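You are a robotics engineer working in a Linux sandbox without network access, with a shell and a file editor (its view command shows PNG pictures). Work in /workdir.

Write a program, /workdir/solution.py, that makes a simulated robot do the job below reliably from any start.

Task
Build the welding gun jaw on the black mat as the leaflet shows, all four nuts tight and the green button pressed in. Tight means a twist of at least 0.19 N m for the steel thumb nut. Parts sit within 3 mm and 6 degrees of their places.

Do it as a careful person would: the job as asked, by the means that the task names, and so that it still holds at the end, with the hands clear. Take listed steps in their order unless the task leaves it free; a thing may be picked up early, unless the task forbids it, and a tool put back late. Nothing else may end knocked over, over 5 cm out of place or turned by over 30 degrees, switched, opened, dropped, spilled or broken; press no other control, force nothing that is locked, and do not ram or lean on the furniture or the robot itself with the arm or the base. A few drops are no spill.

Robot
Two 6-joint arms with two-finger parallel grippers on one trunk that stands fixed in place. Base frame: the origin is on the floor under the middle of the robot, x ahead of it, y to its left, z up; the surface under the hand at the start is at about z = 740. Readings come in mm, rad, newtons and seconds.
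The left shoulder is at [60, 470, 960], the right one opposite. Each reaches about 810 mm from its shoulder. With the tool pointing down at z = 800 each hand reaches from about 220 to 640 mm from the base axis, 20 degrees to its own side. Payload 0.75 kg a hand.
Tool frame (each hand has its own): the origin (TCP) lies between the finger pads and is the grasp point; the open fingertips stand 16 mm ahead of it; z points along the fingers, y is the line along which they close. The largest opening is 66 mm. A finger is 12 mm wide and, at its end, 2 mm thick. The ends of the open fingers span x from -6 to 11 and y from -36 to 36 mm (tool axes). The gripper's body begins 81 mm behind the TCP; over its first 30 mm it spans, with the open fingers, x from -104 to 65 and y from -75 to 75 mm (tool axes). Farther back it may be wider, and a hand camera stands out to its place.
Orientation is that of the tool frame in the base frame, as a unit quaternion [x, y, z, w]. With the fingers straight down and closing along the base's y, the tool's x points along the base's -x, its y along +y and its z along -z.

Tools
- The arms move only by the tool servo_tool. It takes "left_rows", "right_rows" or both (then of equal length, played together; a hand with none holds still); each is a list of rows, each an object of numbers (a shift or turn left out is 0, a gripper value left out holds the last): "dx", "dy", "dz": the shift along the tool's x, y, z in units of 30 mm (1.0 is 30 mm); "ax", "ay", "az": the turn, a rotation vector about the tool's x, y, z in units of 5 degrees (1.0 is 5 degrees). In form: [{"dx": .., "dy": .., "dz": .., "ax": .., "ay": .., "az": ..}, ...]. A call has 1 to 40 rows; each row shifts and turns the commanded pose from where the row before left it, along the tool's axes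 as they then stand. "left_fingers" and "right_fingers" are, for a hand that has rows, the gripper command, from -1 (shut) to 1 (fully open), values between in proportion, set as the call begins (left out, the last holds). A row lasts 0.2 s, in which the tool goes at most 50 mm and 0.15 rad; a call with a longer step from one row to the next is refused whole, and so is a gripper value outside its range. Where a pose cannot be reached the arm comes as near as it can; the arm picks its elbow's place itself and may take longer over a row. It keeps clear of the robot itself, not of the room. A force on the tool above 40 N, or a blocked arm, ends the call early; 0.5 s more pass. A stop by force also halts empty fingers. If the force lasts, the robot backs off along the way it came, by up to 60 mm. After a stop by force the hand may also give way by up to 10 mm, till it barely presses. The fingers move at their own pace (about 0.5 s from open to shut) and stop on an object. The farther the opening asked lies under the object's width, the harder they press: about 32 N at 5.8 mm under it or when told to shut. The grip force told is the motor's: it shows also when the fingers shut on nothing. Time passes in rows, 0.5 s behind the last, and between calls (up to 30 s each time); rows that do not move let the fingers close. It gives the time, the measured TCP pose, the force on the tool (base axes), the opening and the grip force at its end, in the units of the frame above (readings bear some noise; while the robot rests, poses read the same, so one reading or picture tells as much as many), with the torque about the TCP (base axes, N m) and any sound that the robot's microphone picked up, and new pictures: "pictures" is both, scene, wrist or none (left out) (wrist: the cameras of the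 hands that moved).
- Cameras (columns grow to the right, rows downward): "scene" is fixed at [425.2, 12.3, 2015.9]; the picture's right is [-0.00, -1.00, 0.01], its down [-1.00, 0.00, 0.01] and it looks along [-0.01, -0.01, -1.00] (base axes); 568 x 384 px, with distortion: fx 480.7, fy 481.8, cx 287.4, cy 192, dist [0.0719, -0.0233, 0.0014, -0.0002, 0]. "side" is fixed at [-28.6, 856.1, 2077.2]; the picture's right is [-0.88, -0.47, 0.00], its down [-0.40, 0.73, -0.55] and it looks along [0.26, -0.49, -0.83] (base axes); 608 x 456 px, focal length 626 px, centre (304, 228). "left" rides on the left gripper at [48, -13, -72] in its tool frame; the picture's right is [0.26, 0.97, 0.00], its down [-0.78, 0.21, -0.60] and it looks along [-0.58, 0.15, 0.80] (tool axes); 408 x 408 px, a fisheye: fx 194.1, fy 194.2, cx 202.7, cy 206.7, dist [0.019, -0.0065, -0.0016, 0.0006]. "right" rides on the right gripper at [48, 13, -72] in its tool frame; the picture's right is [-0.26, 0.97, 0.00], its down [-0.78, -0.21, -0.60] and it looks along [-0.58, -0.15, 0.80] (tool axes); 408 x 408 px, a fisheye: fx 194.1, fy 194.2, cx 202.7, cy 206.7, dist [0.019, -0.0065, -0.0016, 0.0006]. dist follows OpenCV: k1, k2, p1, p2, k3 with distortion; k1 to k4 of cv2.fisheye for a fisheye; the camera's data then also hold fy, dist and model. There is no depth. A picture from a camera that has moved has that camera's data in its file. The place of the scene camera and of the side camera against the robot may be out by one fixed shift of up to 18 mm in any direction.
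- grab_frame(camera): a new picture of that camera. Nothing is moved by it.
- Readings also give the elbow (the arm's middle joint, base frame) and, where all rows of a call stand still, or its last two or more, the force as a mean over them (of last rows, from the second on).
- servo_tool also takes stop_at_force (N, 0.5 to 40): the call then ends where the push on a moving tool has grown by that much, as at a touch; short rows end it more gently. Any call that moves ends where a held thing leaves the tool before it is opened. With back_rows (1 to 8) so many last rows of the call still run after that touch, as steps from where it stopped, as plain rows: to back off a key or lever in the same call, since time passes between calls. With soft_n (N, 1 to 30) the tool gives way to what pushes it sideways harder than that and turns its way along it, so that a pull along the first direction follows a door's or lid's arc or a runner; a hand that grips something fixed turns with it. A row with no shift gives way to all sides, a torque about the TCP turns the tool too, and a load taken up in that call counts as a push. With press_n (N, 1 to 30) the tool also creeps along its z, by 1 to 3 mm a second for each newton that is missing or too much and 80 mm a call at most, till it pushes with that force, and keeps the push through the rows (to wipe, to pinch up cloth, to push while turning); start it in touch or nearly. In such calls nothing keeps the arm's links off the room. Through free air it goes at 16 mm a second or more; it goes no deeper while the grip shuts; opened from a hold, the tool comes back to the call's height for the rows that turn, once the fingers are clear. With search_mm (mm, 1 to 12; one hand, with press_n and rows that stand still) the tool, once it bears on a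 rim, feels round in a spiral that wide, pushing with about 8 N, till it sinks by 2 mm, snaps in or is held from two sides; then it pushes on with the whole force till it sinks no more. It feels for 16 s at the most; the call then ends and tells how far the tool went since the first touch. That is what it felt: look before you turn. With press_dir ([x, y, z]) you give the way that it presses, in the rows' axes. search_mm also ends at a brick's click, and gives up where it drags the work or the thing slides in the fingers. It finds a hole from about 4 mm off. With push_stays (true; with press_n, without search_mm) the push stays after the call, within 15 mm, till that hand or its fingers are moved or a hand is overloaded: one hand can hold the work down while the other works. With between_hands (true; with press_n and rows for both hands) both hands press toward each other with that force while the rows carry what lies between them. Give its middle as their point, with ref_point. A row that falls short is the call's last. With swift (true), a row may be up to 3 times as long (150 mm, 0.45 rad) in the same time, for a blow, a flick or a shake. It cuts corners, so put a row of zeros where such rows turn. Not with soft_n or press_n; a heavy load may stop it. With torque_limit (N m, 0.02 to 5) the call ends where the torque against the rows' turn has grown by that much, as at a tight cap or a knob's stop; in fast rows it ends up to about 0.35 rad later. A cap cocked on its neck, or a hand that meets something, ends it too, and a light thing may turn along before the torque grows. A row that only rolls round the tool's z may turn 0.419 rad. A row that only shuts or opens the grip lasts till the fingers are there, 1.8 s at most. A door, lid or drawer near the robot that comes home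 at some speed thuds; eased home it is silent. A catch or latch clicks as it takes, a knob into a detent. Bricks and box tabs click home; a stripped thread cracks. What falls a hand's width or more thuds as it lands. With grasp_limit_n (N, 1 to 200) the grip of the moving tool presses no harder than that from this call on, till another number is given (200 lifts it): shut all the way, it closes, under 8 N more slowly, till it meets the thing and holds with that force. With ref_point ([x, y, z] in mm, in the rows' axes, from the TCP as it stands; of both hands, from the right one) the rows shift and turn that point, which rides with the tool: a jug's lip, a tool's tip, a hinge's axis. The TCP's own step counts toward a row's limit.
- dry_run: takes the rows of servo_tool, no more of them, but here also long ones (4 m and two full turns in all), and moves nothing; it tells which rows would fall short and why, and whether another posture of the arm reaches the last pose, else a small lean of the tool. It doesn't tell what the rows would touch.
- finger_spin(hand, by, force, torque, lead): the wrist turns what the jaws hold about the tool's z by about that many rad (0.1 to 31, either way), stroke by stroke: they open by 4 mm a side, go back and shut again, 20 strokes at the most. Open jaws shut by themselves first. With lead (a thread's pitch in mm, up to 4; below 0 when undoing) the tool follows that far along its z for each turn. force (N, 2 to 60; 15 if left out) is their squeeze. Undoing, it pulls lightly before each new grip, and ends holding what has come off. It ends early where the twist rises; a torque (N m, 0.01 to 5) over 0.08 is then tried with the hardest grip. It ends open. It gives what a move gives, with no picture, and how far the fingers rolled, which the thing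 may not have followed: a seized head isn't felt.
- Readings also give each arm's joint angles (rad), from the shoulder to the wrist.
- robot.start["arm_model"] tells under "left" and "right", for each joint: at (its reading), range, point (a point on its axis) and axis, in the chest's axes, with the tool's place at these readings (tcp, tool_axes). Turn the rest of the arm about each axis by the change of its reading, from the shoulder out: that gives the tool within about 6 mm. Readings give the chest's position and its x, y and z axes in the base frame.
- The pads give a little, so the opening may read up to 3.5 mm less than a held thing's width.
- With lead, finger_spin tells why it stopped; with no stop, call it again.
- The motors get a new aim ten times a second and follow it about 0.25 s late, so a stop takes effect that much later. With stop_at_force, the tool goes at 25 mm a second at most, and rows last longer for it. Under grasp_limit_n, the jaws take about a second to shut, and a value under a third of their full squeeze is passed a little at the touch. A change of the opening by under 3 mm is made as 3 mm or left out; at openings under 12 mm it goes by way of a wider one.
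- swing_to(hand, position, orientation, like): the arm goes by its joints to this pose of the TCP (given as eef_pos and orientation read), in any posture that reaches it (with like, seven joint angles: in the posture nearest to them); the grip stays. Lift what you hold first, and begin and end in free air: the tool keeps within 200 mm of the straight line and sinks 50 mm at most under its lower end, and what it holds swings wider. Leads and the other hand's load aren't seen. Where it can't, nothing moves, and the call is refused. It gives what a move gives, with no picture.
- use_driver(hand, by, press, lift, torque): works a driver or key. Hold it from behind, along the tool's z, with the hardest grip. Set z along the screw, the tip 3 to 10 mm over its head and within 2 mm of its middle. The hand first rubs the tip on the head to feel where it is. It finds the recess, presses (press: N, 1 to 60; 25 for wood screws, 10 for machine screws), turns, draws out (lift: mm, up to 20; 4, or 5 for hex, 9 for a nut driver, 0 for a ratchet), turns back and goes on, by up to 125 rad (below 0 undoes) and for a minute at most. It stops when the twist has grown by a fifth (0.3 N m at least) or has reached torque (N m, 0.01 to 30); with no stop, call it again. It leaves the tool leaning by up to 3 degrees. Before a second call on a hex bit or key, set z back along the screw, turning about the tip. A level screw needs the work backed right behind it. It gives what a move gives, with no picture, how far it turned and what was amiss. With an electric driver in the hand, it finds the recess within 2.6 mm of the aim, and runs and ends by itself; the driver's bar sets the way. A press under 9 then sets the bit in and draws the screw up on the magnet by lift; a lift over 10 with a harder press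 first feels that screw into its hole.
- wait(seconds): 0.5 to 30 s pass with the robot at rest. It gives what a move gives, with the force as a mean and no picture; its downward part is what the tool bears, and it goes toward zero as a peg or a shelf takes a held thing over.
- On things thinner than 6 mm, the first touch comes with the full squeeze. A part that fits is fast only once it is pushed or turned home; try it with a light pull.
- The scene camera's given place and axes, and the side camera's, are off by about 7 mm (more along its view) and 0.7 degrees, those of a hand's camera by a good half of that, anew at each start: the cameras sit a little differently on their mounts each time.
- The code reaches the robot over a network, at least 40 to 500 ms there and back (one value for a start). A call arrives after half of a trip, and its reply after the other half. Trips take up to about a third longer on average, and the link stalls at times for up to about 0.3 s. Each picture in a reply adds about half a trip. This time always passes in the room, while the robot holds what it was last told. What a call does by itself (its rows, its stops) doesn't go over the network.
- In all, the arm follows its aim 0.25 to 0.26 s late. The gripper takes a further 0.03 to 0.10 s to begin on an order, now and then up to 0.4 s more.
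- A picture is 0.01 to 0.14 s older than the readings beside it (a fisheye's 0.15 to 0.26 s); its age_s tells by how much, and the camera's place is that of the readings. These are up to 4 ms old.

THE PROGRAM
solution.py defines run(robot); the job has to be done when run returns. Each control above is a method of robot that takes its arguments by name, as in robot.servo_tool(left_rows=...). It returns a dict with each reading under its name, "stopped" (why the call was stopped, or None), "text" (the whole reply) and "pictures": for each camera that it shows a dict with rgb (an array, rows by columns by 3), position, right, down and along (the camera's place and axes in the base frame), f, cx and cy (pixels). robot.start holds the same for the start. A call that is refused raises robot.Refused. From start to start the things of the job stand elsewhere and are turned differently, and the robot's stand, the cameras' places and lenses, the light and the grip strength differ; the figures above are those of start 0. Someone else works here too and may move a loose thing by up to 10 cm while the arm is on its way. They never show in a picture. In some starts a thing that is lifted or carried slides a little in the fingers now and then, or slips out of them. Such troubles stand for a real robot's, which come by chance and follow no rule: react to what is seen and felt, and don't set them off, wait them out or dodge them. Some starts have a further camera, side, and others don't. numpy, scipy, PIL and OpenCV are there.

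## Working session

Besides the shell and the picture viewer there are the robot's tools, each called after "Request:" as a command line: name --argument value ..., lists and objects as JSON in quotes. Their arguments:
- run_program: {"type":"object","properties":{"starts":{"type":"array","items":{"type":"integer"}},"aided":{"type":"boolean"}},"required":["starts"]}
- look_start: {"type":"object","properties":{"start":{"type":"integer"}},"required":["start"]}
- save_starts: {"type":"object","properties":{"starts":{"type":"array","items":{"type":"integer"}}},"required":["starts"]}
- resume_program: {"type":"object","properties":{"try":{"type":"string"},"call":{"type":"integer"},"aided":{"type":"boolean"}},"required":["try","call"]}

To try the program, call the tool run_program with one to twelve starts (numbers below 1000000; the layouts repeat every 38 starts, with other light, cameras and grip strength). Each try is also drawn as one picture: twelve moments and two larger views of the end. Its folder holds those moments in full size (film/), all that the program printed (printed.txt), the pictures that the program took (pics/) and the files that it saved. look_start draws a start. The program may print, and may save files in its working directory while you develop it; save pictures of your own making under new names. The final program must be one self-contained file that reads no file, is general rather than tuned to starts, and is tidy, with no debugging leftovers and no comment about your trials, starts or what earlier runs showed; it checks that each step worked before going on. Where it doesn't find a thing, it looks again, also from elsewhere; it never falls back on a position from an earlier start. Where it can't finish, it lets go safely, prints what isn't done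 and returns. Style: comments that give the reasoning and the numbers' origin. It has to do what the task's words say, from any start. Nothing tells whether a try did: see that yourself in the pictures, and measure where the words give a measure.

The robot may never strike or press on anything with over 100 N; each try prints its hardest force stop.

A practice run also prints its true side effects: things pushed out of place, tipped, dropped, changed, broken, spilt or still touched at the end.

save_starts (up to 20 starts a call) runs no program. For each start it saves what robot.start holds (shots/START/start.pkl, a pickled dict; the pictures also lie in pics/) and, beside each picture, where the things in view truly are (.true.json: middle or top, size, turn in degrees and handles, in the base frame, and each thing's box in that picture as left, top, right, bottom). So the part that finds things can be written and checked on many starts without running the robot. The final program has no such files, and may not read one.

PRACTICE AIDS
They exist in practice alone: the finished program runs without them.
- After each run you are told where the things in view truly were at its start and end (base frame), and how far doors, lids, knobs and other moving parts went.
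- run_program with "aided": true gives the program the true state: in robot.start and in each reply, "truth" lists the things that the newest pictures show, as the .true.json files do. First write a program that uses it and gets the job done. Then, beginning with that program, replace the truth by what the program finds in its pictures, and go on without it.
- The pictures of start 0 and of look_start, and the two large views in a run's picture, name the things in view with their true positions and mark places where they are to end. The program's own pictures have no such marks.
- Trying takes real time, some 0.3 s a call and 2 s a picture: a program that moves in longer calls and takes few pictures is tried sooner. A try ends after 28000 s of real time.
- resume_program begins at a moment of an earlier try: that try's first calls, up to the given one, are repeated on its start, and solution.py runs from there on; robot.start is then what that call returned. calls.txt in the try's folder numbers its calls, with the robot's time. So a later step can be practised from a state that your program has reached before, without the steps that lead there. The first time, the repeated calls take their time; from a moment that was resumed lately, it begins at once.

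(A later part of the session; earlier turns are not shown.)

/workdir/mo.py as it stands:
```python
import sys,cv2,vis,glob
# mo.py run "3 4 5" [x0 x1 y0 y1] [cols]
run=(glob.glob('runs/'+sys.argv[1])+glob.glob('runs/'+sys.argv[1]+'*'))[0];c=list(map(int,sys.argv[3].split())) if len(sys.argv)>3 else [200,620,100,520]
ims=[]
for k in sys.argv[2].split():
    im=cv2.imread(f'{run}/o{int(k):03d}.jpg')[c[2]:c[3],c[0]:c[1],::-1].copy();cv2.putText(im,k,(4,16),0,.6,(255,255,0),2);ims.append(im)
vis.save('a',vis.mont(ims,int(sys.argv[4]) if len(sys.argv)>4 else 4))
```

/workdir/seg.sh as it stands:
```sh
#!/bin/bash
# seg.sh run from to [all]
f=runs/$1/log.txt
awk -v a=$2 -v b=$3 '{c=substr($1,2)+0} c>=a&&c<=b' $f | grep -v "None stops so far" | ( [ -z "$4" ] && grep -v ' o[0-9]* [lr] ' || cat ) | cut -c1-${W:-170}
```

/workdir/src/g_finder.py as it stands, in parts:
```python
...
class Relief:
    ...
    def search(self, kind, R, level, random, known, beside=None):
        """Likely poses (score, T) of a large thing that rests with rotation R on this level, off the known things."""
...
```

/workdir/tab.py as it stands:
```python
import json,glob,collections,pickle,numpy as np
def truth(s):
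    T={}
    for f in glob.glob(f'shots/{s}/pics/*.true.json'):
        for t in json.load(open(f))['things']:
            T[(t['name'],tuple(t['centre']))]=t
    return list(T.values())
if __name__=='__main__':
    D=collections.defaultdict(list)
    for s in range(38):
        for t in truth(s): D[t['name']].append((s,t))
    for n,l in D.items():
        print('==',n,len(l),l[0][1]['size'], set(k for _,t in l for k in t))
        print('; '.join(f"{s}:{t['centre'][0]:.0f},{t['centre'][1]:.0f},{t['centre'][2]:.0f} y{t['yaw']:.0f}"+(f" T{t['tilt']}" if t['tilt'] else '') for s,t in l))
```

View /workdir/v/a.png

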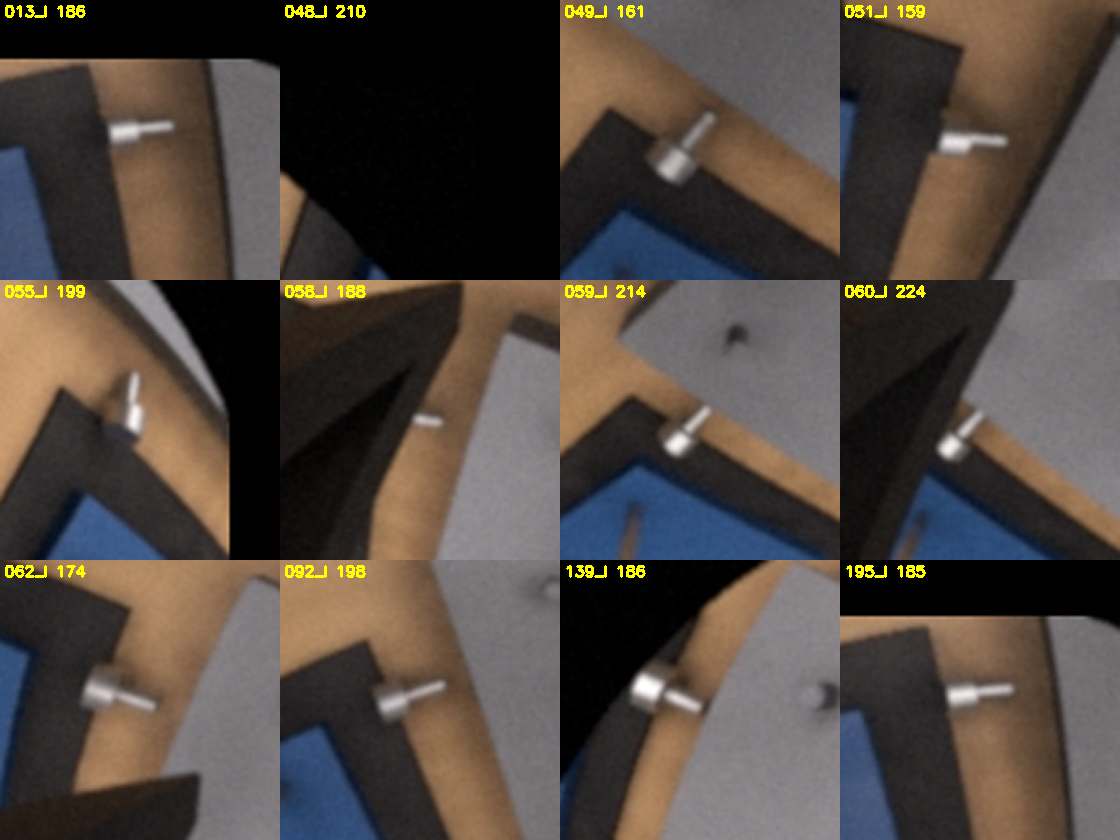

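```bash
cd /workdir; ./seg.sh 057_start143 430 660 | cut -c1-130 | awk 'NR<62 || NR>150' | head -90
```

```text
[430 1352s]    made 322 M[-0.03, 0.02, 0.01, -0.02, 0.02, 0.0, 0.03, 0.01, -0.04] F[ 0.4 -1.4  3.9] w23.5
[435 1367s]    foot -3.8 miss [-0.   1.1  0.8] base [ 448.8 -102.4] -77.5
[444 1385s]    made 322 M[0.0, -0.03, -0.04, -0.03, -0.05, 0.0, -0.03, -0.02, 0.01] F[3.7 3.6 8.7] w23.8
[449 1400s]    foot -3.9 miss [ 0.1  0.1 -0.1] base [ 448.6 -102.4] -77.5
[458 1418s]    made 322 M[-0.02, -0.03, -0.01, -0.04, -0.02, 0.01, 0.01, -0.06, 0.06] F[3.5 2.4 8.5] w24.1
[463 1433s]    foot -4.1 miss [-0.1  0.2  0.6] base [ 448.7 -102.5] -77.7
[472 1451s]    made 322 M[0.0, -0.08, 0.0, 0.0, -0.05, -0.02, 0.04, 0.0, 0.04] F[3.1 1.8 7.8] w23.5
[477 1466s]    foot -4.1 miss [0.3 0.4 0.7] base [ 448.8 -102.3] -77.7
[486 1484s]    made 322 M[-0.02, 0.0, -0.06, -0.03, -0.02, -0.05, 0.0, 0.02, -0.01] F[-0.5 -1.1  3.2] w23.5
[491 1500s]    foot -4.3 miss [0.7 0.6 0.8] base [ 448.7 -102.2] -77.8
[500 1518s]    made 322 M[-0.06, -0.02, -0.03, -0.01, 0.0, 0.03, 0.03, 0.02, 0.03] F[-1.7 -1.6  2.6] w23.8
[505 1534s]    foot -4.8 miss [-0.7  0.3  0.7] base [ 448.7 -102.1] -77.8
[514 1552s]    made 322 M[0.02, -0.03, 0.0, 0.01, -0.02, -0.07, -0.01, -0.07, 0.03] F[-3.  -4.2  3.8] w23.5
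[519 1568s]    foot -4.3 miss [-0.2 -0.1 -0.7] base [ 449. -102.] -77.9
[528 1585s]    made 322 M[0.0, 0.0, -0.01, -0.03, -0.03, -0.02, -0.01, -0.02, 0.02] F[1.3 0.2 5.4] w23.5
[533 1601s]    foot -4.3 miss [0.6 0.8 2. ] base [ 448.9 -102.1] -77.9
[542 1619s]    made 322 M[0.0, 0.0, -0.04, -0.03, -0.04, 0.02, 0.0, 0.0, -0.01] F[1.3 1.1 3.8] w23.8
[547 1634s]    foot -4.4 miss [0.5 0.4 1.3] base [ 448.8 -102.1] -77.9
[556 1652s]    made 322 M[0.01, 0.0, 0.0, 0.01, -0.04, -0.03, 0.0, -0.02, 0.01] F[-1.6  0.2  5.1] w23.8
[561 1668s]    foot -3.9 miss [ 0.3 -0.2  2.1] base [ 448.4 -102. ] -77.7
[570 1686s]    made 322 M[-0.02, -0.01, -0.02, 0.0, 0.0, -0.01, -0.03, -0.01, 0.0] F[ 1.  -0.8  5.8] w23.5
[575 1701s]    foot -4.6 miss [ 0.1 -0.1  0.8] base [ 448.  -102.1] -77.6
[584 1719s]    made 322 M[0.03, 0.06, -0.01, 0.0, 0.01, 0.0, 0.02, 0.03, 0.03] F[ 1.9  1.1 10.2] w23.5
[589 1734s]    foot -4.8 miss [-0.  -1.2 -0.7] base [ 447.8 -102.2] -77.6
[598 1753s]    made 322 M[-0.01, -0.04, 0.02, 0.01, -0.05, 0.01, -0.01, 0.02, 0.01] F[ 0.2 -1.1  3.4] w23.8
[603 1768s]    foot -4.2 miss [0.3 0.1 0.2] base [ 448.2 -102.2] -77.7
[612 1787s]    made 322 M[-0.02, -0.03, -0.02, 0.0, -0.01, 0.03, 0.0, -0.01, -0.04] F[-3.8 -3.3  1.6] w23.8
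[617 1802s]    foot -4.0 miss [ 0.2 -0.4 -0.2] base [ 448.3 -102.2] -77.7
[626 1820s]    made 322 M[-0.02, 0.02, 0.03, -0.01, -0.02, -0.02, 0.01, 0.0, 0.0] F[-2.1 -3.2  8. ] w23.5
[631 1836s]    foot -4.2 miss [-1.  -0.8 -2.1] base [ 448.1 -102.5] -77.6
[640 1855s]    made 322 M[-0.02, -0.01, -0.01, -0.04, 0.02, -0.02, -0.06, -0.04, -0.02] F[4.7 3.2 2.2] w23.5
[640 1855s]   TROUBLE the nut does not run down
[646 1870s]   WORK at [ 447.7 -102.9] -77.5 cpu0.2
[646 1870s] SEAT 15 thumb nut wall 2844 cpu 108
[647 1871s]    track thumb nut 0.00
[649 1877s]   RESULT [ -0.64   0.54 -12.33] z 46.7 tilt 1.0 base [ 447.7 -103. ] -77.4
[649 1877s]   stroke right lean 1 arc 322 cpu0.2
[654 1891s]    foot -4.1 miss [ 0.2  0.1 -0.3] base [ 447.9 -103.2] -77.6
```

```bash
cd /workdir; grep -n "SEAT 1[345]" runs/057_start143/log.txt | head -4; ./seg.sh 057_start143 355 412 all | cut -c1-190 | grep -v "foot\|made" | tail -60; grep "confirm thumb" runs/057_start143/log.txt | cut -c1-200; head -1 runs/057_start143/log.txt | grep -o "('nut', [^)]*)"
```

```text
453:[360 1150s] SEAT 13 brown washer wall 1359 cpu 94
478:[377 1198s] SEAT 14 brown washer wall 1408 cpu 97
511:[402 1273s] SEAT 15 thumb nut wall 1493 cpu 103
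529:[414 1312s] SEAT 15 thumb nut wall 1539 cpu 105
[373 1188s]    o239 l 0.71 s1.2 n6 F[-1.27  2.25  2.24] w22.4 z818 cpu0.0
[373 1188s]      gate 62.0 h 57.3 miss [ 0.71  0.77  0.17 -0.23 -0.12]
[374 1189s]    o240 l 0.70 s1.1 n6 F[ 2.9  -2.66  2.78] w22.4 z817 cpu0.0
[374 1189s]      gate 62.0 h 56.4 miss [ 1.    0.46 -0.11 -0.37 -0.01]
[374 1189s]      wobble
[375 1194s]    o241 l 0.72 s1.6 n6 F[-5.73  6.88  0.77] w22.4 z814 cpu0.1
[375 1194s]      gate 62.0 h 52.8 miss [ 0.8   0.68 -0.17 -0.35  0.14]
[377 1198s]    o242 l 0.74 s1.2 n5 F[-1.42  0.97 -2.76] w39.5 z836 cpu0.0
[377 1198s]   RESULT [-0.06  0.06 -0.46] z 45.5 tilt 0.3 base [ 448.28 -102.23] -77.2
[377 1198s] SEAT 14 brown washer wall 1408 cpu 97
[378 1203s]    o243 l 0.70 s0.9 n2 F[ 8.21 -4.27 -1.55] w66.1 z825 cpu0.0
[379 1207s]    o244 l 0.79 s1.3 n3 F[ 3.99 -2.2  -2.25] w66.1 z826 cpu0.0
[379 1207s]   confirm brown washer True [633. 131. 767.] [('washer', 82, 1.0, 2), ('washer', 72, 0.77, 11)] cpu0.9
[379 1207s]   plan NONE cpu0.1
[379 1207s]   plan NONE cpu1.1
[379 1207s]   plan left g1.5 cost 3.27 tilt 28 q6 -25 open 40 rise 0.0  -> spot [350.   0. 740.] tilt 30 q6 -83 open 40 rise 1.4  cpu1.6
[380 1213s]    o245 l 0.65 s2.0 n2 F[-6.73  4.82  1.32] w40.0 z806 cpu0.0
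[381 1215s]    o246 l 0.68 s2.4 n3 F[ 1.84 -1.61  1.5 ] w40.0 z783 cpu0.0
[382 1217s]   hold w22.4 mid [ 2.26  0.02 16.37] left 23.6
[383 1219s]    o247 l 0.62 s2.6 n2 F[-1.    0.91 -2.96] w22.4 z816 cpu0.0
[383 1219s]   plan left g4 cost 1.32  -> GOAL [350.   0. 740.] tilt 30 q6 -84 open 39 rise 3.2  cpu0.0
[384 1224s]    o248 l 0.82 s1.4 n6 F[-0.16 -0.52  1.34] w22.4 z782 cpu0.0
[388 1232s]    o249 l 0.84 s1.2 n8 F[-3.45  5.73  0.73] w66.1 z802 cpu0.1
[389 1236s]    o250 l 0.67 s1.3 n7 F[ 3.92 -5.76 -1.72] w66.1 z801 cpu0.1
[389 1236s]   confirm brown washer True [348.   1. 742.] [('washer', 96, 0.95, 3)] cpu0.3
[389 1236s]   plan right g0 cost 1.53 tilt 3 q6 71 open 40 rise 0.1  -> GOAL [ 469. -195.  789.] tilt 0 q6 6 open 40 rise 0.0  cpu0.5
[392 1251s]    o251 r 0.76 s0.9 n6 F[-2.67 -4.33  1.29] w39.8 z779 cpu0.0
[393 1253s]    o252 r 0.78 s1.0 n5 F[-3.54 -5.38  1.36] w39.8 z759 cpu0.0
[394 1255s]   hold w22.4 mid [ 4.31 -0.   15.98] right 24.6
[395 1257s]    o253 r 0.77 s1.3 n7 F[ 0.8   1.03 -2.68] w22.4 z792 cpu0.0
[395 1257s]   plan right g4 cost 1.01  -> GOAL [ 469. -195.  789.] tilt 1 q6 6 open 39 rise 0.1  cpu0.0
[396 1261s]    o254 r 0.84 s1.4 n7 F[ 5.47  3.68 -1.15] w22.4 z846 cpu0.0
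[397 1263s]    o255 r 0.83 s1.2 n7 F[1.36 0.87 1.86] w22.4 z838 cpu0.0
[397 1263s]      gate 62.0 h 75.8 miss [-0.11  1.1   0.25 -0.04  0.12]
[398 1265s]    o256 r 0.81 s1.3 n7 F[0.92 0.65 1.74] w22.4 z827 cpu0.0
[398 1265s]      gate 62.0 h 65.3 miss [0.2  0.7  0.17 0.08 0.02]
[399 1267s]    o257 r 0.80 s1.0 n6 F[ 0.14 -0.07  1.77] w22.4 z818 cpu0.0
[399 1267s]      gate 62.0 h 56.0 miss [ 0.31  0.01 -0.03  0.45 -0.19]
[400 1269s]    o258 r 0.74 s1.2 n6 F[ 0.76 -0.1   3.49] w22.4 z808 cpu0.0
[400 1269s]      gate 62.0 h 46.2 miss [ 0.1   0.25  0.39  0.58 -0.29]
[402 1273s]    o259 r 0.81 s1.5 n6 F[-0.28 -0.31 -3.04] w39.5 z830 cpu0.0
[402 1273s]   RESULT [ 0.11  0.06 -0.36] z 45.6 tilt 0.3 base [ 448.73 -102.57] -77.2
[402 1273s] SEAT 15 thumb nut wall 1493 cpu 103
[403 1276s]    o260 r 0.87 s1.0 n5 F[-1.91 -2.52  1.18] w66.1 z811 cpu0.0
[404 1280s]    o261 r 0.80 s1.5 n6 F[ 1.62  2.01 -2.32] w66.1 z839 cpu0.0
[404 1280s]   confirm thumb nut True [411. -32. 752.] [('nut', 59, 0.7, 88), ('nut', 45, 0.52, 0), ('nut', 44, 0.54, 41), ('nut', 37, 0.39, 179), ('pin', 28, 0.64, 2)] cp
[404 1280s]   plan right g0 cost 2.45 tilt 50 q6 128 open 40 rise 0.0  -> GOAL [ 449. -103.  802.] tilt 37 q6 -85 open 40 rise 0.0  cpu0.1
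[404 1280s]   plan right g0 cost 2.45 tilt 50 q6 128 open 40 rise 0.0  -> GOAL [ 449. -103.  802.] tilt 37 q6 -85 open 40 rise 0.0  cpu0.7
[405 1287s]    o262 r 0.85 s2.0 n8 F[-0.53 -0.85  1.32] w40.0 z821 cpu0.1
[406 1290s]    o263 r 0.75 s2.0 n7 F[-1.7  -3.37  2.48] w40.0 z760 cpu0.0
[407 1292s]   hold w23.8 mid [ 1.21  0.   11.02] right 23.7
[408 1294s]    o264 r 0.80 s2.1 n6 F[ 2.05  4.54 -3.37] w23.8 z794 cpu0.1
[408 1294s]   plan right g4 cost 1.92  -> GOAL [ 449. -102.  802.] tilt 34 q6 80 open 41 rise 0.0  cpu0.0
[409 1303s]    o265 r 0.97 s1.8 n5 F[-0.75 -0.41  0.68] w23.8 z842 cpu0.0
[410 1304s]    o266 r 0.96 s2.3 n6 F[1.39 0.34 1.07] w23.8 z835 cpu0.0
[410 1304s]      gate 63.0 h 75.8 miss [-0.02  0.97  0.24 -0.17 -0.03]
[411 1306s]    o267 r 0.96 s1.0 n6 F[0.52 0.09 1.22] w23.8 z825 cpu0.0
[411 1306s]      gate 63.0 h 65.8 miss [ 0.53 -0.43  0.26 -0.62  0.14]
[412 1308s]    o268 r 0.96 s0.8 n6 F[0.33 0.59 0.97] w23.8 z816 cpu0.0
[412 1308s]      gate 63.0 h 57.4 miss [-0.05 -0.21 -0.19 -0.09 -0.08]
[30 132s]   confirm thumb nut True [411. -31. 752.] [('nut', 57, 0.64, 90), ('nut', 41, 0.53, 54), ('nut', 39, 0.51, 0), ('nut', 26, 0.37, 180)] cpu0.4
[36 157s]   confirm thumb nut True [641. 342. 746.] [('nut', 107, 0.73, 1), ('nut', 98, 0.58, 179), ('nut', 75, 0.54, 49), ('nut', 62, 0.5, 77)] cpu0.4
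[404 1280s]   confirm thumb nut True [411. -32. 752.] [('nut', 59, 0.7, 88), ('nut', 45, 0.52, 0), ('nut', 44, 0.54, 41), ('nut', 37, 0.39, 179), ('pin', 28, 0.64, 2)] cpu0.4
('nut', [425, 110, 748])
('nut', [409, -32, 754])
('nut', [494, 229, 765])
('nut', [641, 341, 746])
```

```bash
cd /workdir; grep "SEAT\|TROUBLE\|SEARCH\|SLIDE\|slide\|found\|TIGHT" runs/057_start150/log.txt | cut -c1-150 | tail -32; grep "confirm thumb nut True" runs/057_start150/log.txt | cut -c1-200; head -1 runs/057_start150/log.txt | grep -o "('nut', [^)]*)"
```

```text
[308 1048s]   TROUBLE the air cylinder has swung so that its seat is out of reach
[336 1125s] SEAT 10 black spacer wall 1304 cpu 103
[351 1173s] SEAT 11 link pin wall 1350 cpu 106
[391 1292s] SEAT 11 link pin wall 1470 cpu 110
[392 1294s] SEAT 12 handle plate wall 1472 cpu 110
[414 1364s] SEAT 12 handle plate wall 1626 cpu 111
[415 1365s] SEAT 13 brown washer wall 1628 cpu 112
[431 1406s] SEAT 14 brown washer wall 1680 cpu 114
[446 1443s] SEAT 15 thumb nut wall 1743 cpu 115
[450 1460s]   SEARCH thumb nut [ 380.81 -177.32  755.  ]
[455 1476s]   found [array([319., 340., 747.]), array([482., 282., 766.]), array([275., 263., 752.]), array([ 392., -244.,  751.])]
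[468 1522s] SEAT 15 thumb nut wall 1836 cpu 124
[540 1748s]   TIGHT 0.29 foot 0.4
[540 1748s] SEAT 16 thumb nut wall 2269 cpu 126
[544 1762s]   TROUBLE the thumb nut has moved
[567 1824s] SEAT 16 thumb nut wall 2331 cpu 128
[637 2051s]   TIGHT 0.29 foot -0.1
[637 2051s] SEAT 17 thumb nut wall 2730 cpu 130
[657 2125s] SEAT 17 thumb nut wall 2811 cpu 132
[662 2144s]   TROUBLE the thumb nut does not sit right
[670 2162s]   SEARCH thumb nut [ 443.84 -119.3   755.  ]
[831 2852s]   TROUBLE the thumb nut was not found
[867 2955s] SEAT 17 thumb nut wall 3483 cpu 217
[918 3170s]   TIGHT 0.31 foot 1.4
[918 3170s] SEAT 18 thumb nut wall 3924 cpu 219
[918 3170s]   SEARCH thumb nut None
[977 3406s]   found [array([391.,  -5., 802.]), array([401., -99., 802.]), array([ 453., -119.,  797.]), array([ 468., -240.,  755.])]
[980 3420s]   TROUBLE the thumb nut has moved
[991 3449s]   TROUBLE the hand does not get at the thumb nut
[1000 3478s]   TROUBLE the thumb nut has moved
[1009 3506s]   TROUBLE the thumb nut has moved
[1028 3568s] SEAT 18 thumb nut wall 4219 cpu 261
[30 132s]   confirm thumb nut True [275. 262. 752.] [('nut', 61, 0.65, 92), ('nut', 52, 0.46, 139), ('nut', 44, 0.4, 31), ('nut', 40, 0.51, 57), ('pin', 34, 0.56, 39), ('pin', 32, 0.49, 1)] cpu0.7
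[457 1490s]   confirm thumb nut True [ 391. -245.  752.] [('nut', 75, 0.76, 1), ('nut', 64, 0.62, 15), ('nut', 59, 0.46, 152), ('nut', 39, 0.52, 67)] cpu0.6
[543 1758s]   confirm thumb nut True [482. 282. 766.] [('nut', 48, 0.55, 0), ('nut', 18, 0.34, 179)] cpu0.3
[556 1798s]   confirm thumb nut True [482. 282. 766.] [('nut', 56, 0.56, 1), ('nut', 35, 0.4, 44), ('nut', 29, 0.29, 179)] cpu0.3
[642 2070s]   confirm thumb nut True [275. 263. 753.] [('nut', 67, 0.68, 91), ('nut', 46, 0.43, 57), ('nut', 46, 0.43, 178), ('nut', 39, 0.39, 0)] cpu0.3
[841 2880s]   confirm thumb nut True [319. 340. 749.] [('nut', 112, 0.75, 1), ('nut', 81, 0.53, 44), ('nut', 69, 0.44, 180), ('nut', 65, 0.49, 78)] cpu0.3
[851 2908s]   confirm thumb nut True [291.   9. 748.] [('nut', 115, 0.76, 0), ('nut', 107, 0.58, 179), ('nut', 85, 0.55, 43), ('nut', 71, 0.53, 73)] cpu0.4
[977 3406s]   confirm thumb nut True [ 468. -240.  755.] [('nut', 38, 0.48, 157), ('nut', 37, 0.77, 91), ('nut', 32, 0.7, 82), ('pin', 28, 0.59, 27), ('nut', 27, 0.46, 121), ('pin', 26, 0.52, 1)] cpu0
[979 3412s]   confirm thumb nut True [ 469. -237.  756.] [('pin', 26, 0.46, 1), ('nut', 26, 0.51, 153), ('nut', 24, 0.61, 78), ('pin', 23, 0.58, 26), ('nut', 19, 0.57, 88), ('nut', 16, 0.53, 103)] cpu
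[988 3440s]   confirm thumb nut True [ 469. -236.  755.] [('nut', 32, 0.46, 159), ('pin', 29, 0.59, 1), ('nut', 25, 0.61, 88), ('pin', 24, 0.64, 24), ('nut', 22, 0.47, 60), ('nut', 19, 0.43, 55)] cpu0
[999 3472s]   confirm thumb nut True [ 477. -235.  752.] [('nut', 29, 0.49, 56), ('nut', 29, 0.45, 158), ('pin', 29, 0.61, 31), ('pin', 26, 0.54, 0), ('nut', 21, 0.41, 52), ('nut', 20, 0.48, 102)] cpu
[1008 3497s]   confirm thumb nut True [ 471. -235.  754.] [('nut', 39, 0.47, 156), ('pin', 31, 0.6, 34), ('nut', 30, 0.44, 56), ('pin', 28, 0.53, 2), ('nut', 27, 0.51, 53), ('nut', 23, 0.47, 123)] cpu
[1017 3528s]   confirm thumb nut True [ 470. -238.  755.] [('nut', 39, 0.76, 89), ('pin', 27, 0.62, 27), ('nut', 27, 0.43, 55), ('pin', 23, 0.58, 1), ('nut', 23, 0.49, 102), ('nut', 20, 0.47, 140)] cp
('nut', [381, -177, 751])
('nut', [319, 340, 747])
('nut', [274, 259, 751])
('nut', [482, 282, 766])
```

```bash
cd /workdir; ./seg.sh 057_start143 412 428 all | cut -c1-150 | head -30; python3 mo.py 057_start143 "263 264 267 268 269 270 271 272" "200 640 160 600" 4
```

```text
[412 1308s]    o268 r 0.96 s0.8 n6 F[0.33 0.59 0.97] w23.8 z816 cpu0.0
[412 1308s]      gate 63.0 h 57.4 miss [-0.05 -0.21 -0.19 -0.09 -0.08]
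[414 1312s] SEAT 15 thumb nut wall 1539 cpu 105
[415 1313s]    o269 r 0.93 s0.7 n6 F[ 0.47  0.83 -2.71] w40.9 z839 cpu0.0
[415 1313s]   RESULT [  0.65   0.32 -10.55] z 48.5 tilt 1.1 base [ 448.86 -102.45] -77.4
[415 1313s]   stroke right lean 1 arc 322 cpu0.2
[417 1328s]    o270 r 0.95 s1.1 n4 F[1.04 0.66 1.55] w35.8 z843 cpu0.0
[418 1330s]    o271 r 0.93 s1.4 n3 F[0.69 0.63 1.69] w35.8 z810 cpu0.0
[421 1334s]    foot -3.8 miss [-1.9 -0.  -1.1] base [ 449.  -102.8] -77.6
```

View /workdir/v/a.png

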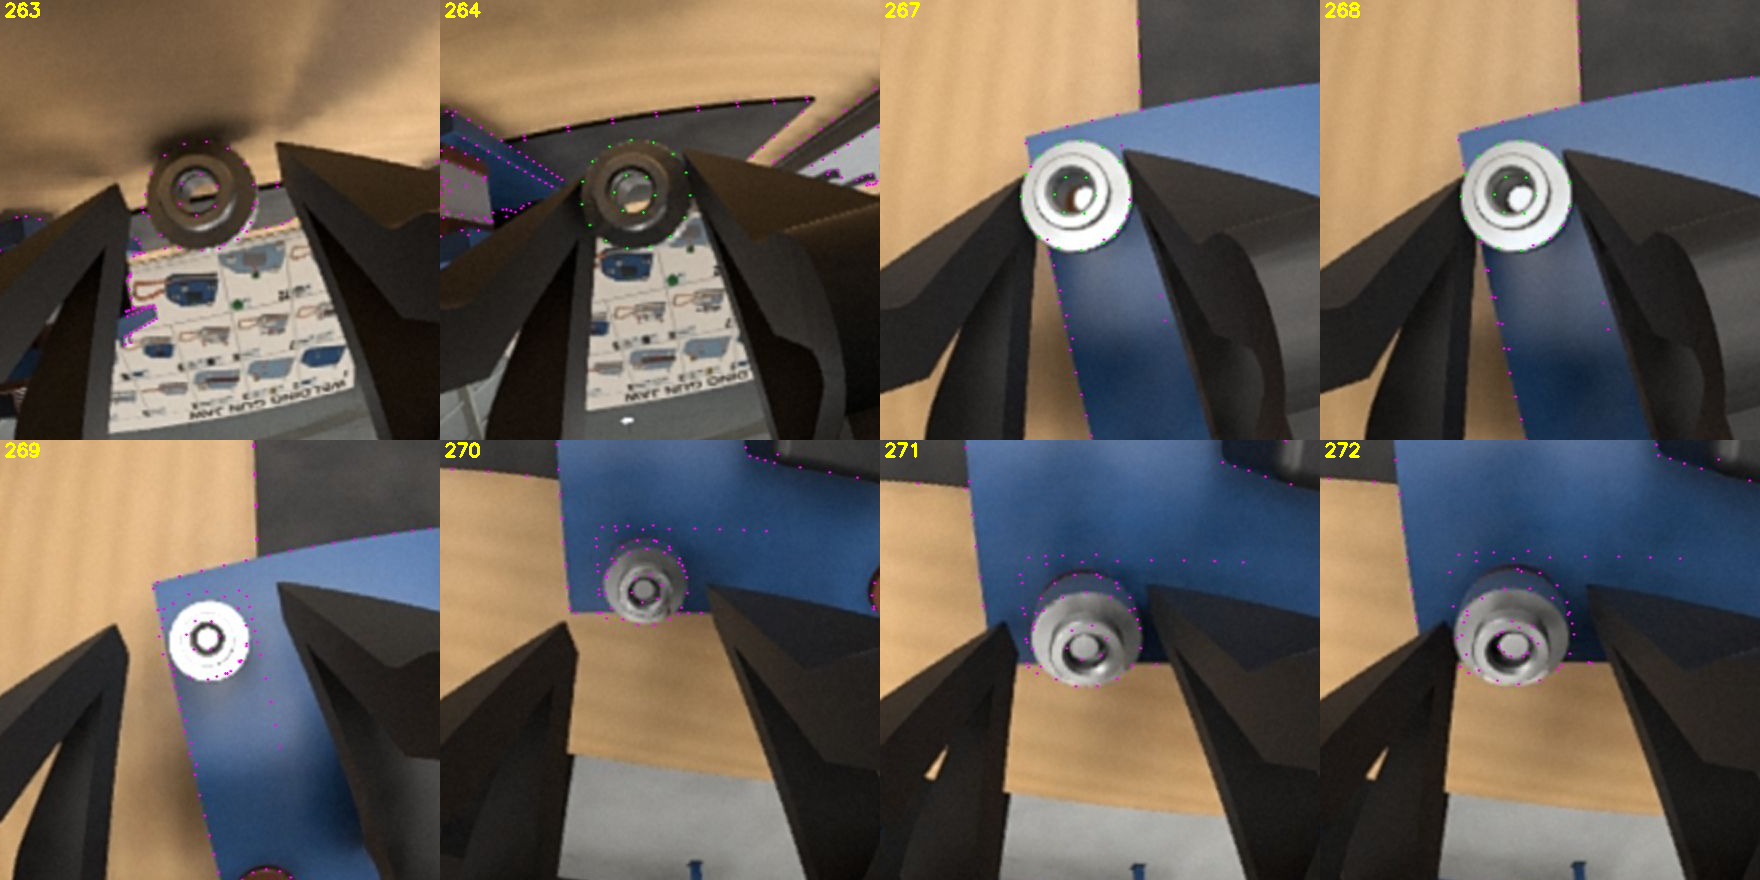

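```bash
cd /workdir; ./seg.sh 057_start150 640 672 all | cut -c1-170 | head -56; grep "confirm link pin" runs/057_start121/log.txt | grep "\[4[789].\. 2[1-5]" | cut -c1-230; python3 - <<'E'
import tab,numpy as np
for l in range(38):
    T=tab.truth(l);print(l,[(t['name'].split()[-1],t['tilt'],int(t['centre'][2])) for t in T if t['name'].split()[-1] in('nut','sleeve','pin','bush','spacer','button','washer') and 2<t['tilt']<178],sum('nut' in t['name'] for t in T))
E
```

```text
[641 2064s]    o360 l 0.81 s1.1 n1 F[ 0.89 -0.51  2.16] w65.9 z812 cpu0.0
[642 2070s]    o361 l 0.78 s1.7 n1 F[-2.44  3.82  0.74] w65.9 z812 cpu0.0
[642 2070s]   confirm thumb nut True [275. 263. 753.] [('nut', 67, 0.68, 91), ('nut', 46, 0.43, 57), ('nut', 46, 0.43, 178), ('nut', 39, 0.39, 0)] cpu0.3
[642 2070s]   plan left g0 cost 3.25 tilt 47 q6 151 open 40 rise 0.0  -> GOAL [ 457. -117.  797.] tilt 45 q6 -120 open 40 rise 0.0  cpu0.1
[642 2070s]   plan left g0 cost 3.25 tilt 47 q6 151 open 40 rise 0.0  -> GOAL [ 457. -117.  797.] tilt 45 q6 -120 open 40 rise 0.0  cpu0.7
[644 2082s]    o362 l 0.85 s3.0 n2 F[-3.82  2.81  1.71] w39.8 z803 cpu0.0
[645 2084s]    o363 l 0.69 s1.1 n2 F[-2.38  1.61  1.7 ] w39.8 z766 cpu0.0
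[646 2086s]   hold w23.8 mid [ 2.18 -0.02 17.68] left 30.9
[647 2087s]    o364 l 0.89 s2.2 n2 F[ 3.75 -2.77 -3.33] w23.8 z799 cpu0.0
[647 2087s]   plan left g4 cost 2.82  -> GOAL [ 457. -117.  797.] tilt 46 q6 -119 open 41 rise 1.5  cpu0.0
[650 2107s]    o365 l 0.96 s5.2 n1 F[ 0.96 -0.97  0.86] w23.8 z836 cpu0.0
[651 2109s]    o366 l 0.89 s1.6 n1 F[-6.07  6.92  2.3 ] w23.8 z823 cpu0.0
[652 2110s]    o367 l 0.80 s2.7 n2 F[-5.2   5.83  2.09] w23.8 z823 cpu0.0
[652 2110s]      gate 58.0 h 61.4 miss [-3.21  9.89 -0.15 -0.73  1.3 ]
[653 2114s]    o368 l 0.86 s2.2 n2 F[0.07 0.74 1.32] w23.8 z825 cpu0.0
[653 2114s]      gate 58.0 h 63.1 miss [ 2.5   1.08  0.4  -0.96  0.29]
[654 2116s]    o369 l 0.80 s1.1 n2 F[-3.65  4.25  4.63] w23.8 z822 cpu0.0
[654 2116s]      gate 58.0 h 60.1 miss [ 3.01  0.83  0.29 -1.11  0.55]
[654 2116s]      wobble
[655 2121s]    track thumb nut 0.66
[655 2121s]    o370 l 0.82 s2.2 n2 F[-6.95  8.23  5.61] w23.6 z820 cpu0.1
[655 2121s]      gate 58.0 h 54.5 miss [ 2.36  2.27  0.66  7.83 -0.87]
[657 2125s] SEAT 17 thumb nut wall 2811 cpu 132
[658 2126s]    o371 l 0.79 s1.2 n2 F[ 0.34  0.08 -2.65] w40.4 z835 cpu0.0
[658 2126s]    track thumb nut 0.00
[661 2140s]    o372 r False F[-4.38 -3.89  0.51] w66.0 z864 cpu0.1
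[662 2144s]    o373 r False F[ 2.02  1.6  -1.82] w66.0 z866 cpu0.1
[662 2144s]    track thumb nut 0.00
[662 2144s]   TROUBLE the thumb nut does not sit right
[666 2150s]    o374 r False F[-0.33 -0.3  -2.66] w66.0 z907 cpu0.1
[667 2152s]    o375 r 0.91 s2.5 n1 F[-4.71 -5.97 -0.38] w66.0 z874 cpu0.0
[668 2156s]    o376 r 0.67 s1.1 n2 F[ 1.37  1.61 -1.73] w66.0 z874 cpu0.0
[668 2156s]   WORK at [391.7  -5. ] -83.7 cpu0.2
[669 2158s]    o377 r 0.80 s1.9 n8 F[ 5.59  5.01 -0.93] w66.0 z864 cpu0.1
[670 2162s]    o378 r 0.77 s1.7 n8 F[ 4.52  4.8  -1.  ] w66.0 z867 cpu0.1
[670 2162s]   confirm thumb nut False [ 444. -119.  805.] [] cpu0.2
[670 2162s]    track thumb nut 0.00
[670 2162s]   SEARCH thumb nut [ 443.84 -119.3   755.  ]
[671 2166s]    o379 r 0.72 s2.8 n4 F[ 4.8   3.68 -0.83] w66.0 z882 cpu0.0
[672 2169s]    o380 r 0.79 s2.2 n6 F[ 0.98  1.29 -0.56] w66.0 z875 cpu0.1
[34 146s]   confirm link pin False [490. 233. 748.] [('pin', 31, 0.54, 67), ('nut', 28, 0.42, 71), ('nut', 25, 0.29, 108), ('nut', 22, 0.24, 54), ('nut', 21, 0.38, 55), ('pin', 19, 0.41, 89)] cpu0.6
[474 1583s]   confirm link pin False [492. 242. 751.] [('nut', 28, 0.4, 117), ('pin', 23, 0.51, 111), ('nut', 23, 0.44, 49), ('nut', 21, 0.34, 147), ('pin', 19, 0.46, 147), ('nut', 18, 0.3, 67)] cpu0.6
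0 [('bush', 90, 749)] 0
1 [] 0
2 [('sleeve', 90, 746), ('button', 58, 749)] 0
3 [] 0
4 [] 0
5 [('sleeve', 27, 756), ('bush', 90, 749)] 0
6 [] 0
7 [('pin', 68, 747)] 0
8 [] 0
9 [] 0
10 [] 0
11 [] 0
12 [('bush', 90, 749)] 0
13 [('sleeve', 84, 748)] 0
14 [('bush', 47, 756)] 0
15 [] 0
16 [('button', 155, 752)] 0
17 [('sleeve', 90, 746)] 0
18 [] 0
19 [('sleeve', 90, 746), ('bush', 90, 749), ('spacer', 90, 749)] 0
20 [] 0
21 [('sleeve', 90, 746)] 0
22 [('bush', 90, 749)] 0
23 [] 0
24 [('spacer', 90, 749)] 0
25 [('bush', 82, 751)] 0
26 [] 0
27 [('sleeve', 90, 746), ('bush', 90, 749)] 0
28 [('sleeve', 90, 746)] 0
29 [] 0
30 [] 0
31 [] 0
32 [('bush', 84, 750)] 0
33 [('sleeve', 69, 763)] 0
34 [] 0
35 [] 0
36 [('sleeve', 90, 746)] 0
37 [('spacer', 90, 749)] 0
```

```bash
cd /workdir; python3 mo.py 057_start150 "363 364 366 367 368 369 370 371" "200 640 160 600" 4
```

```text
(no output)
```

View /workdir/v/a.png

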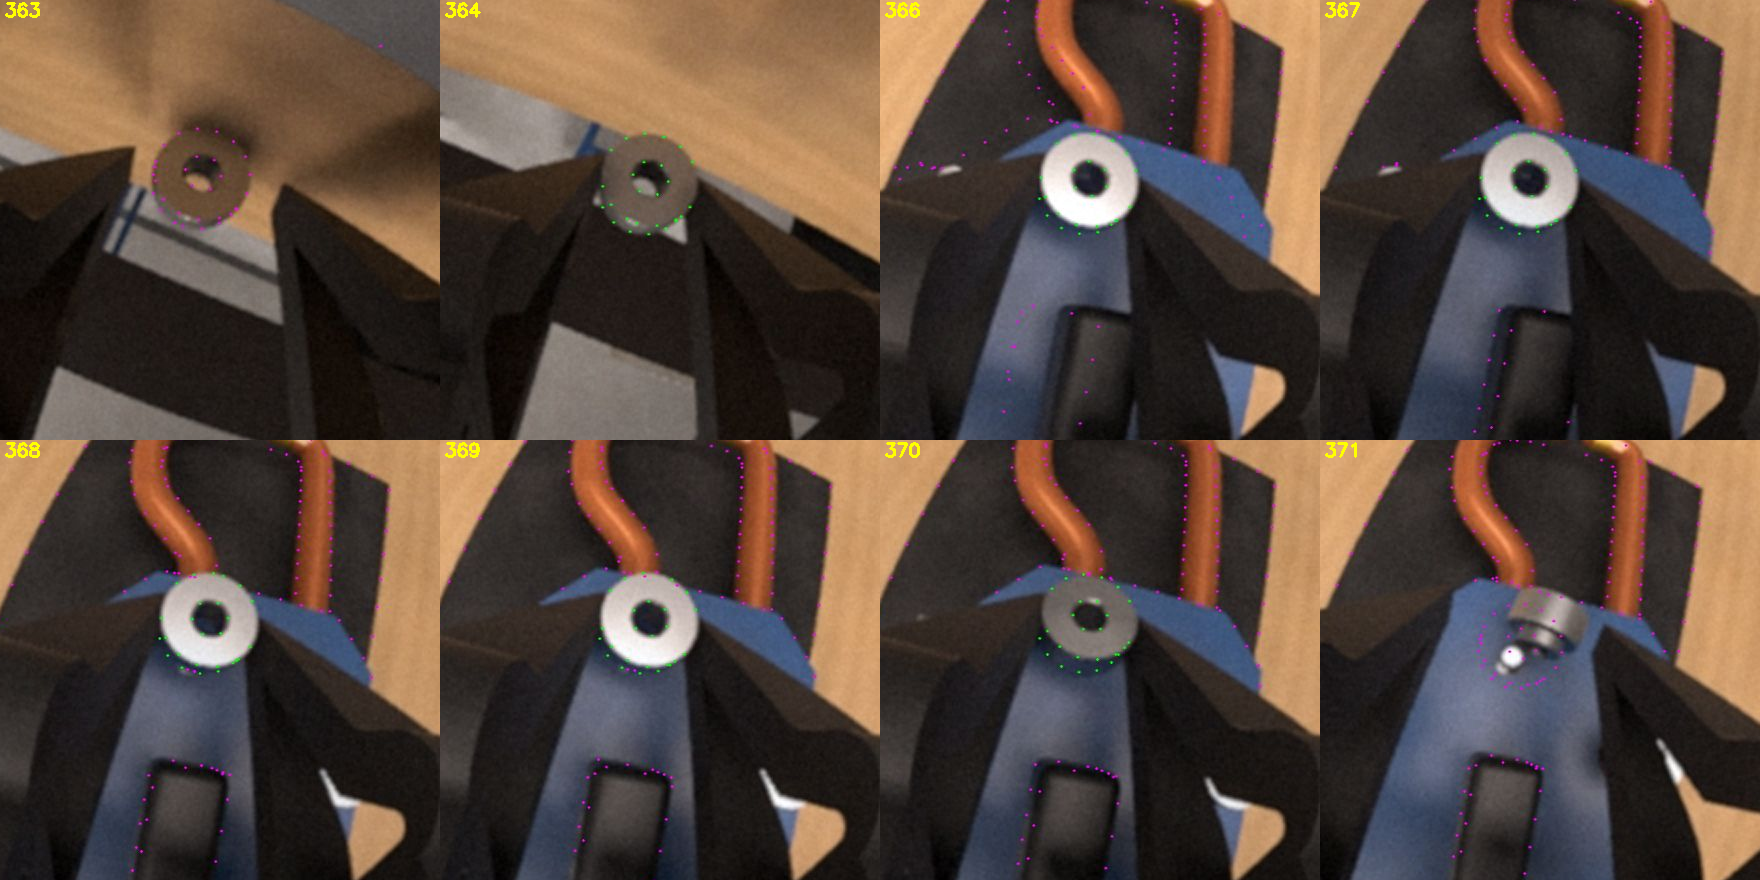

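```bash
cd /workdir; grep -H "confirm thumb nut True" runs/05[67]*/log.txt runs/047*/log.txt | python3 -c "
import sys,re
for l in sys.stdin:
    m=re.search(r\"runs/(\w+)/log.txt:\[(\d+).*True (\[.*?\]) (\[.*\])\",l);a=eval(m[4])
    a=[x for x in a if x[0]=='nut']
    if a and 20<max(a,key=lambda x:x[1]*x[2])[3]: print(m[1],m[2],m[3],[x[1:] for x in a[:3]])
"
```

```text
056_start100 48 [582. 124. 751.] [(35, 0.65, 42), (34, 0.65, 46)]
056_start100 421 [582. 124. 752.] [(52, 0.75, 40), (51, 0.78, 41), (34, 0.55, 56)]
056_start100 669 [323. 374. 751.] [(83, 0.73, 51), (50, 0.42, 76), (42, 0.43, 1)]
056_start110 400 [393. 327. 748.] [(152, 0.84, 180), (124, 0.86, 0), (91, 0.71, 48)]
056_start110 411 [379.   0. 752.] [(67, 0.8, 88), (65, 0.55, 48), (59, 0.44, 179)]
056_start111 361 [290. 226. 752.] [(77, 0.75, 89), (65, 0.57, 49), (55, 0.51, 2)]
056_start111 372 [289. -31. 752.] [(78, 0.85, 91), (54, 0.54, 50), (49, 0.51, 178)]
056_start82 333 [386. 104. 747.] [(125, 0.79, 180), (103, 0.81, 0), (72, 0.68, 47)]
056_start82 498 [325.  -8. 753.] [(86, 0.78, 92), (63, 0.62, 41), (51, 0.43, 1)]
056_start87 927 [593.  36. 754.] [(54, 0.79, 46), (36, 0.44, 89), (23, 0.39, 178)]
056_start87 939 [368. 190. 753.] [(76, 0.74, 91), (58, 0.56, 42), (47, 0.45, 1)]
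056_start91 435 [363. 385. 748.] [(148, 0.88, 180), (117, 0.91, 0), (71, 0.5, 58)]
056_start91 445 [341.  -7. 752.] [(74, 0.79, 86), (61, 0.56, 57), (59, 0.54, 1)]
056_start91 617 [351. 486. 748.] [(149, 0.93, 179), (113, 0.87, 1), (73, 0.69, 55)]
056_start91 629 [339.  -8. 752.] [(72, 0.81, 89), (69, 0.5, 179), (65, 0.6, 58)]
056_start94 623 [587. 418. 748.] [(124, 0.81, 180), (89, 0.85, 1), (48, 0.66, 58)]
056_start94 633 [483. 502. 752.] [(87, 0.84, 90), (54, 0.49, 45), (39, 0.44, 178)]
057_start116 331 [300.  83. 751.] [(77, 0.74, 44), (50, 0.36, 86), (44, 0.42, 179)]
057_start116 525 [334. 380. 751.] [(110, 0.87, 45), (109, 0.88, 44), (98, 0.86, 37)]
057_start119 32 [268. 268. 750.] [(92, 0.7, 43), (92, 0.64, 39), (90, 0.71, 47)]
057_start123 588 [429. 286. 753.] [(72, 0.7, 88), (53, 0.59, 43), (39, 0.49, 1)]
057_start123 599 [388.  81. 753.] [(67, 0.81, 88), (56, 0.56, 45), (45, 0.53, 2)]
057_start128 353 [372.  78. 747.] [(130, 0.8, 179), (104, 0.83, 1)]
057_start128 366 [336. -10. 752.] [(74, 0.79, 87), (63, 0.63, 43), (54, 0.59, 1)]
057_start140 527 [262. 277. 753.] [(81, 0.75, 88), (58, 0.67, 46), (48, 0.54, 1)]
057_start143 30 [411. -31. 752.] [(57, 0.64, 90), (41, 0.53, 54), (39, 0.51, 0)]
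057_start143 404 [411. -32. 752.] [(59, 0.7, 88), (45, 0.52, 0), (44, 0.54, 41)]
057_start147 30 [303. 310. 752.] [(67, 0.71, 91), (51, 0.41, 179), (48, 0.44, 2)]
057_start147 501 [224. 180. 748.] [(101, 0.74, 179), (87, 0.82, 1), (61, 0.56, 53)]
057_start147 511 [284.  81. 752.] [(67, 0.73, 86), (63, 0.52, 47), (56, 0.51, 2)]
057_start147 577 [303. 311. 752.] [(88, 0.79, 91), (70, 0.47, 179), (68, 0.5, 0)]
057_start150 30 [275. 262. 752.] [(61, 0.65, 92), (52, 0.46, 139), (44, 0.4, 31)]
057_start150 642 [275. 263. 753.] [(67, 0.68, 91), (46, 0.43, 57), (46, 0.43, 178)]
057_start150 977 [ 468. -240.  755.] [(38, 0.48, 157), (37, 0.77, 91), (32, 0.7, 82)]
057_start150 979 [ 469. -237.  756.] [(26, 0.51, 153), (24, 0.61, 78), (19, 0.57, 88)]
057_start150 988 [ 469. -236.  755.] [(32, 0.46, 159), (25, 0.61, 88), (22, 0.47, 60)]
057_start150 999 [ 477. -235.  752.] [(29, 0.49, 56), (29, 0.45, 158), (21, 0.41, 52)]
057_start150 1008 [ 471. -235.  754.] [(39, 0.47, 156), (30, 0.44, 56), (27, 0.51, 53)]
057_start150 1017 [ 470. -238.  755.] [(39, 0.76, 89), (27, 0.43, 55), (23, 0.49, 102)]
047_start13 142 [389.  90. 748.] [(128, 0.85, 179), (107, 0.88, 1), (78, 0.6, 51)]
047_start13 631 [393. 600. 748.] [(140, 0.87, 180), (105, 0.88, 1)]
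047_start13 642 [327. 261. 752.] [(71, 0.77, 91), (60, 0.53, 1), (59, 0.53, 42)]
047_start19 374 [321. 281. 753.] [(89, 0.95, 89), (60, 0.55, 45), (56, 0.46, 179)]
047_start21 30 [467. 196. 752.] [(51, 0.77, 92), (44, 0.48, 154), (40, 0.57, 30)]
047_start21 463 [466. 196. 752.] [(44, 0.72, 92), (35, 0.44, 156), (35, 0.47, 29)]
047_start21 475 [319. 160. 753.] [(78, 0.78, 90), (63, 0.52, 43), (61, 0.47, 1)]
047_start25 114 [203. 338. 748.] [(47, 0.88, 179)]
047_start25 468 [578. 235. 752.] [(74, 0.81, 89), (51, 0.59, 42), (48, 0.52, 2)]
047_start25 548 [293.  10. 753.] [(74, 0.83, 91), (52, 0.48, 58), (46, 0.54, 2)]
047_start25 634 [202. 338. 748.] [(43, 0.87, 179), (31, 0.87, 1)]
047_start25 646 [284. 213. 753.] [(77, 0.8, 89), (62, 0.56, 46), (57, 0.52, 2)]
047_start3 565 [220. 305. 748.] [(113, 0.9, 179), (93, 0.92, 0), (53, 0.77, 60)]
047_start3 577 [292.  14. 753.] [(75, 0.79, 89), (59, 0.57, 55), (55, 0.52, 1)]
047_start4 158 [388. 270. 751.] [(40, 0.76, 46), (39, 0.69, 46), (37, 0.64, 123)]
047_start4 363 [439.  42. 748.] [(140, 0.88, 180), (113, 0.93, 1), (86, 0.74, 43)]
047_start4 374 [383.  -1. 753.] [(73, 0.85, 87), (56, 0.55, 56), (42, 0.46, 2)]
047_start9 30 [434. 285. 752.] [(52, 0.59, 92), (45, 0.52, 138), (43, 0.54, 41)]
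```

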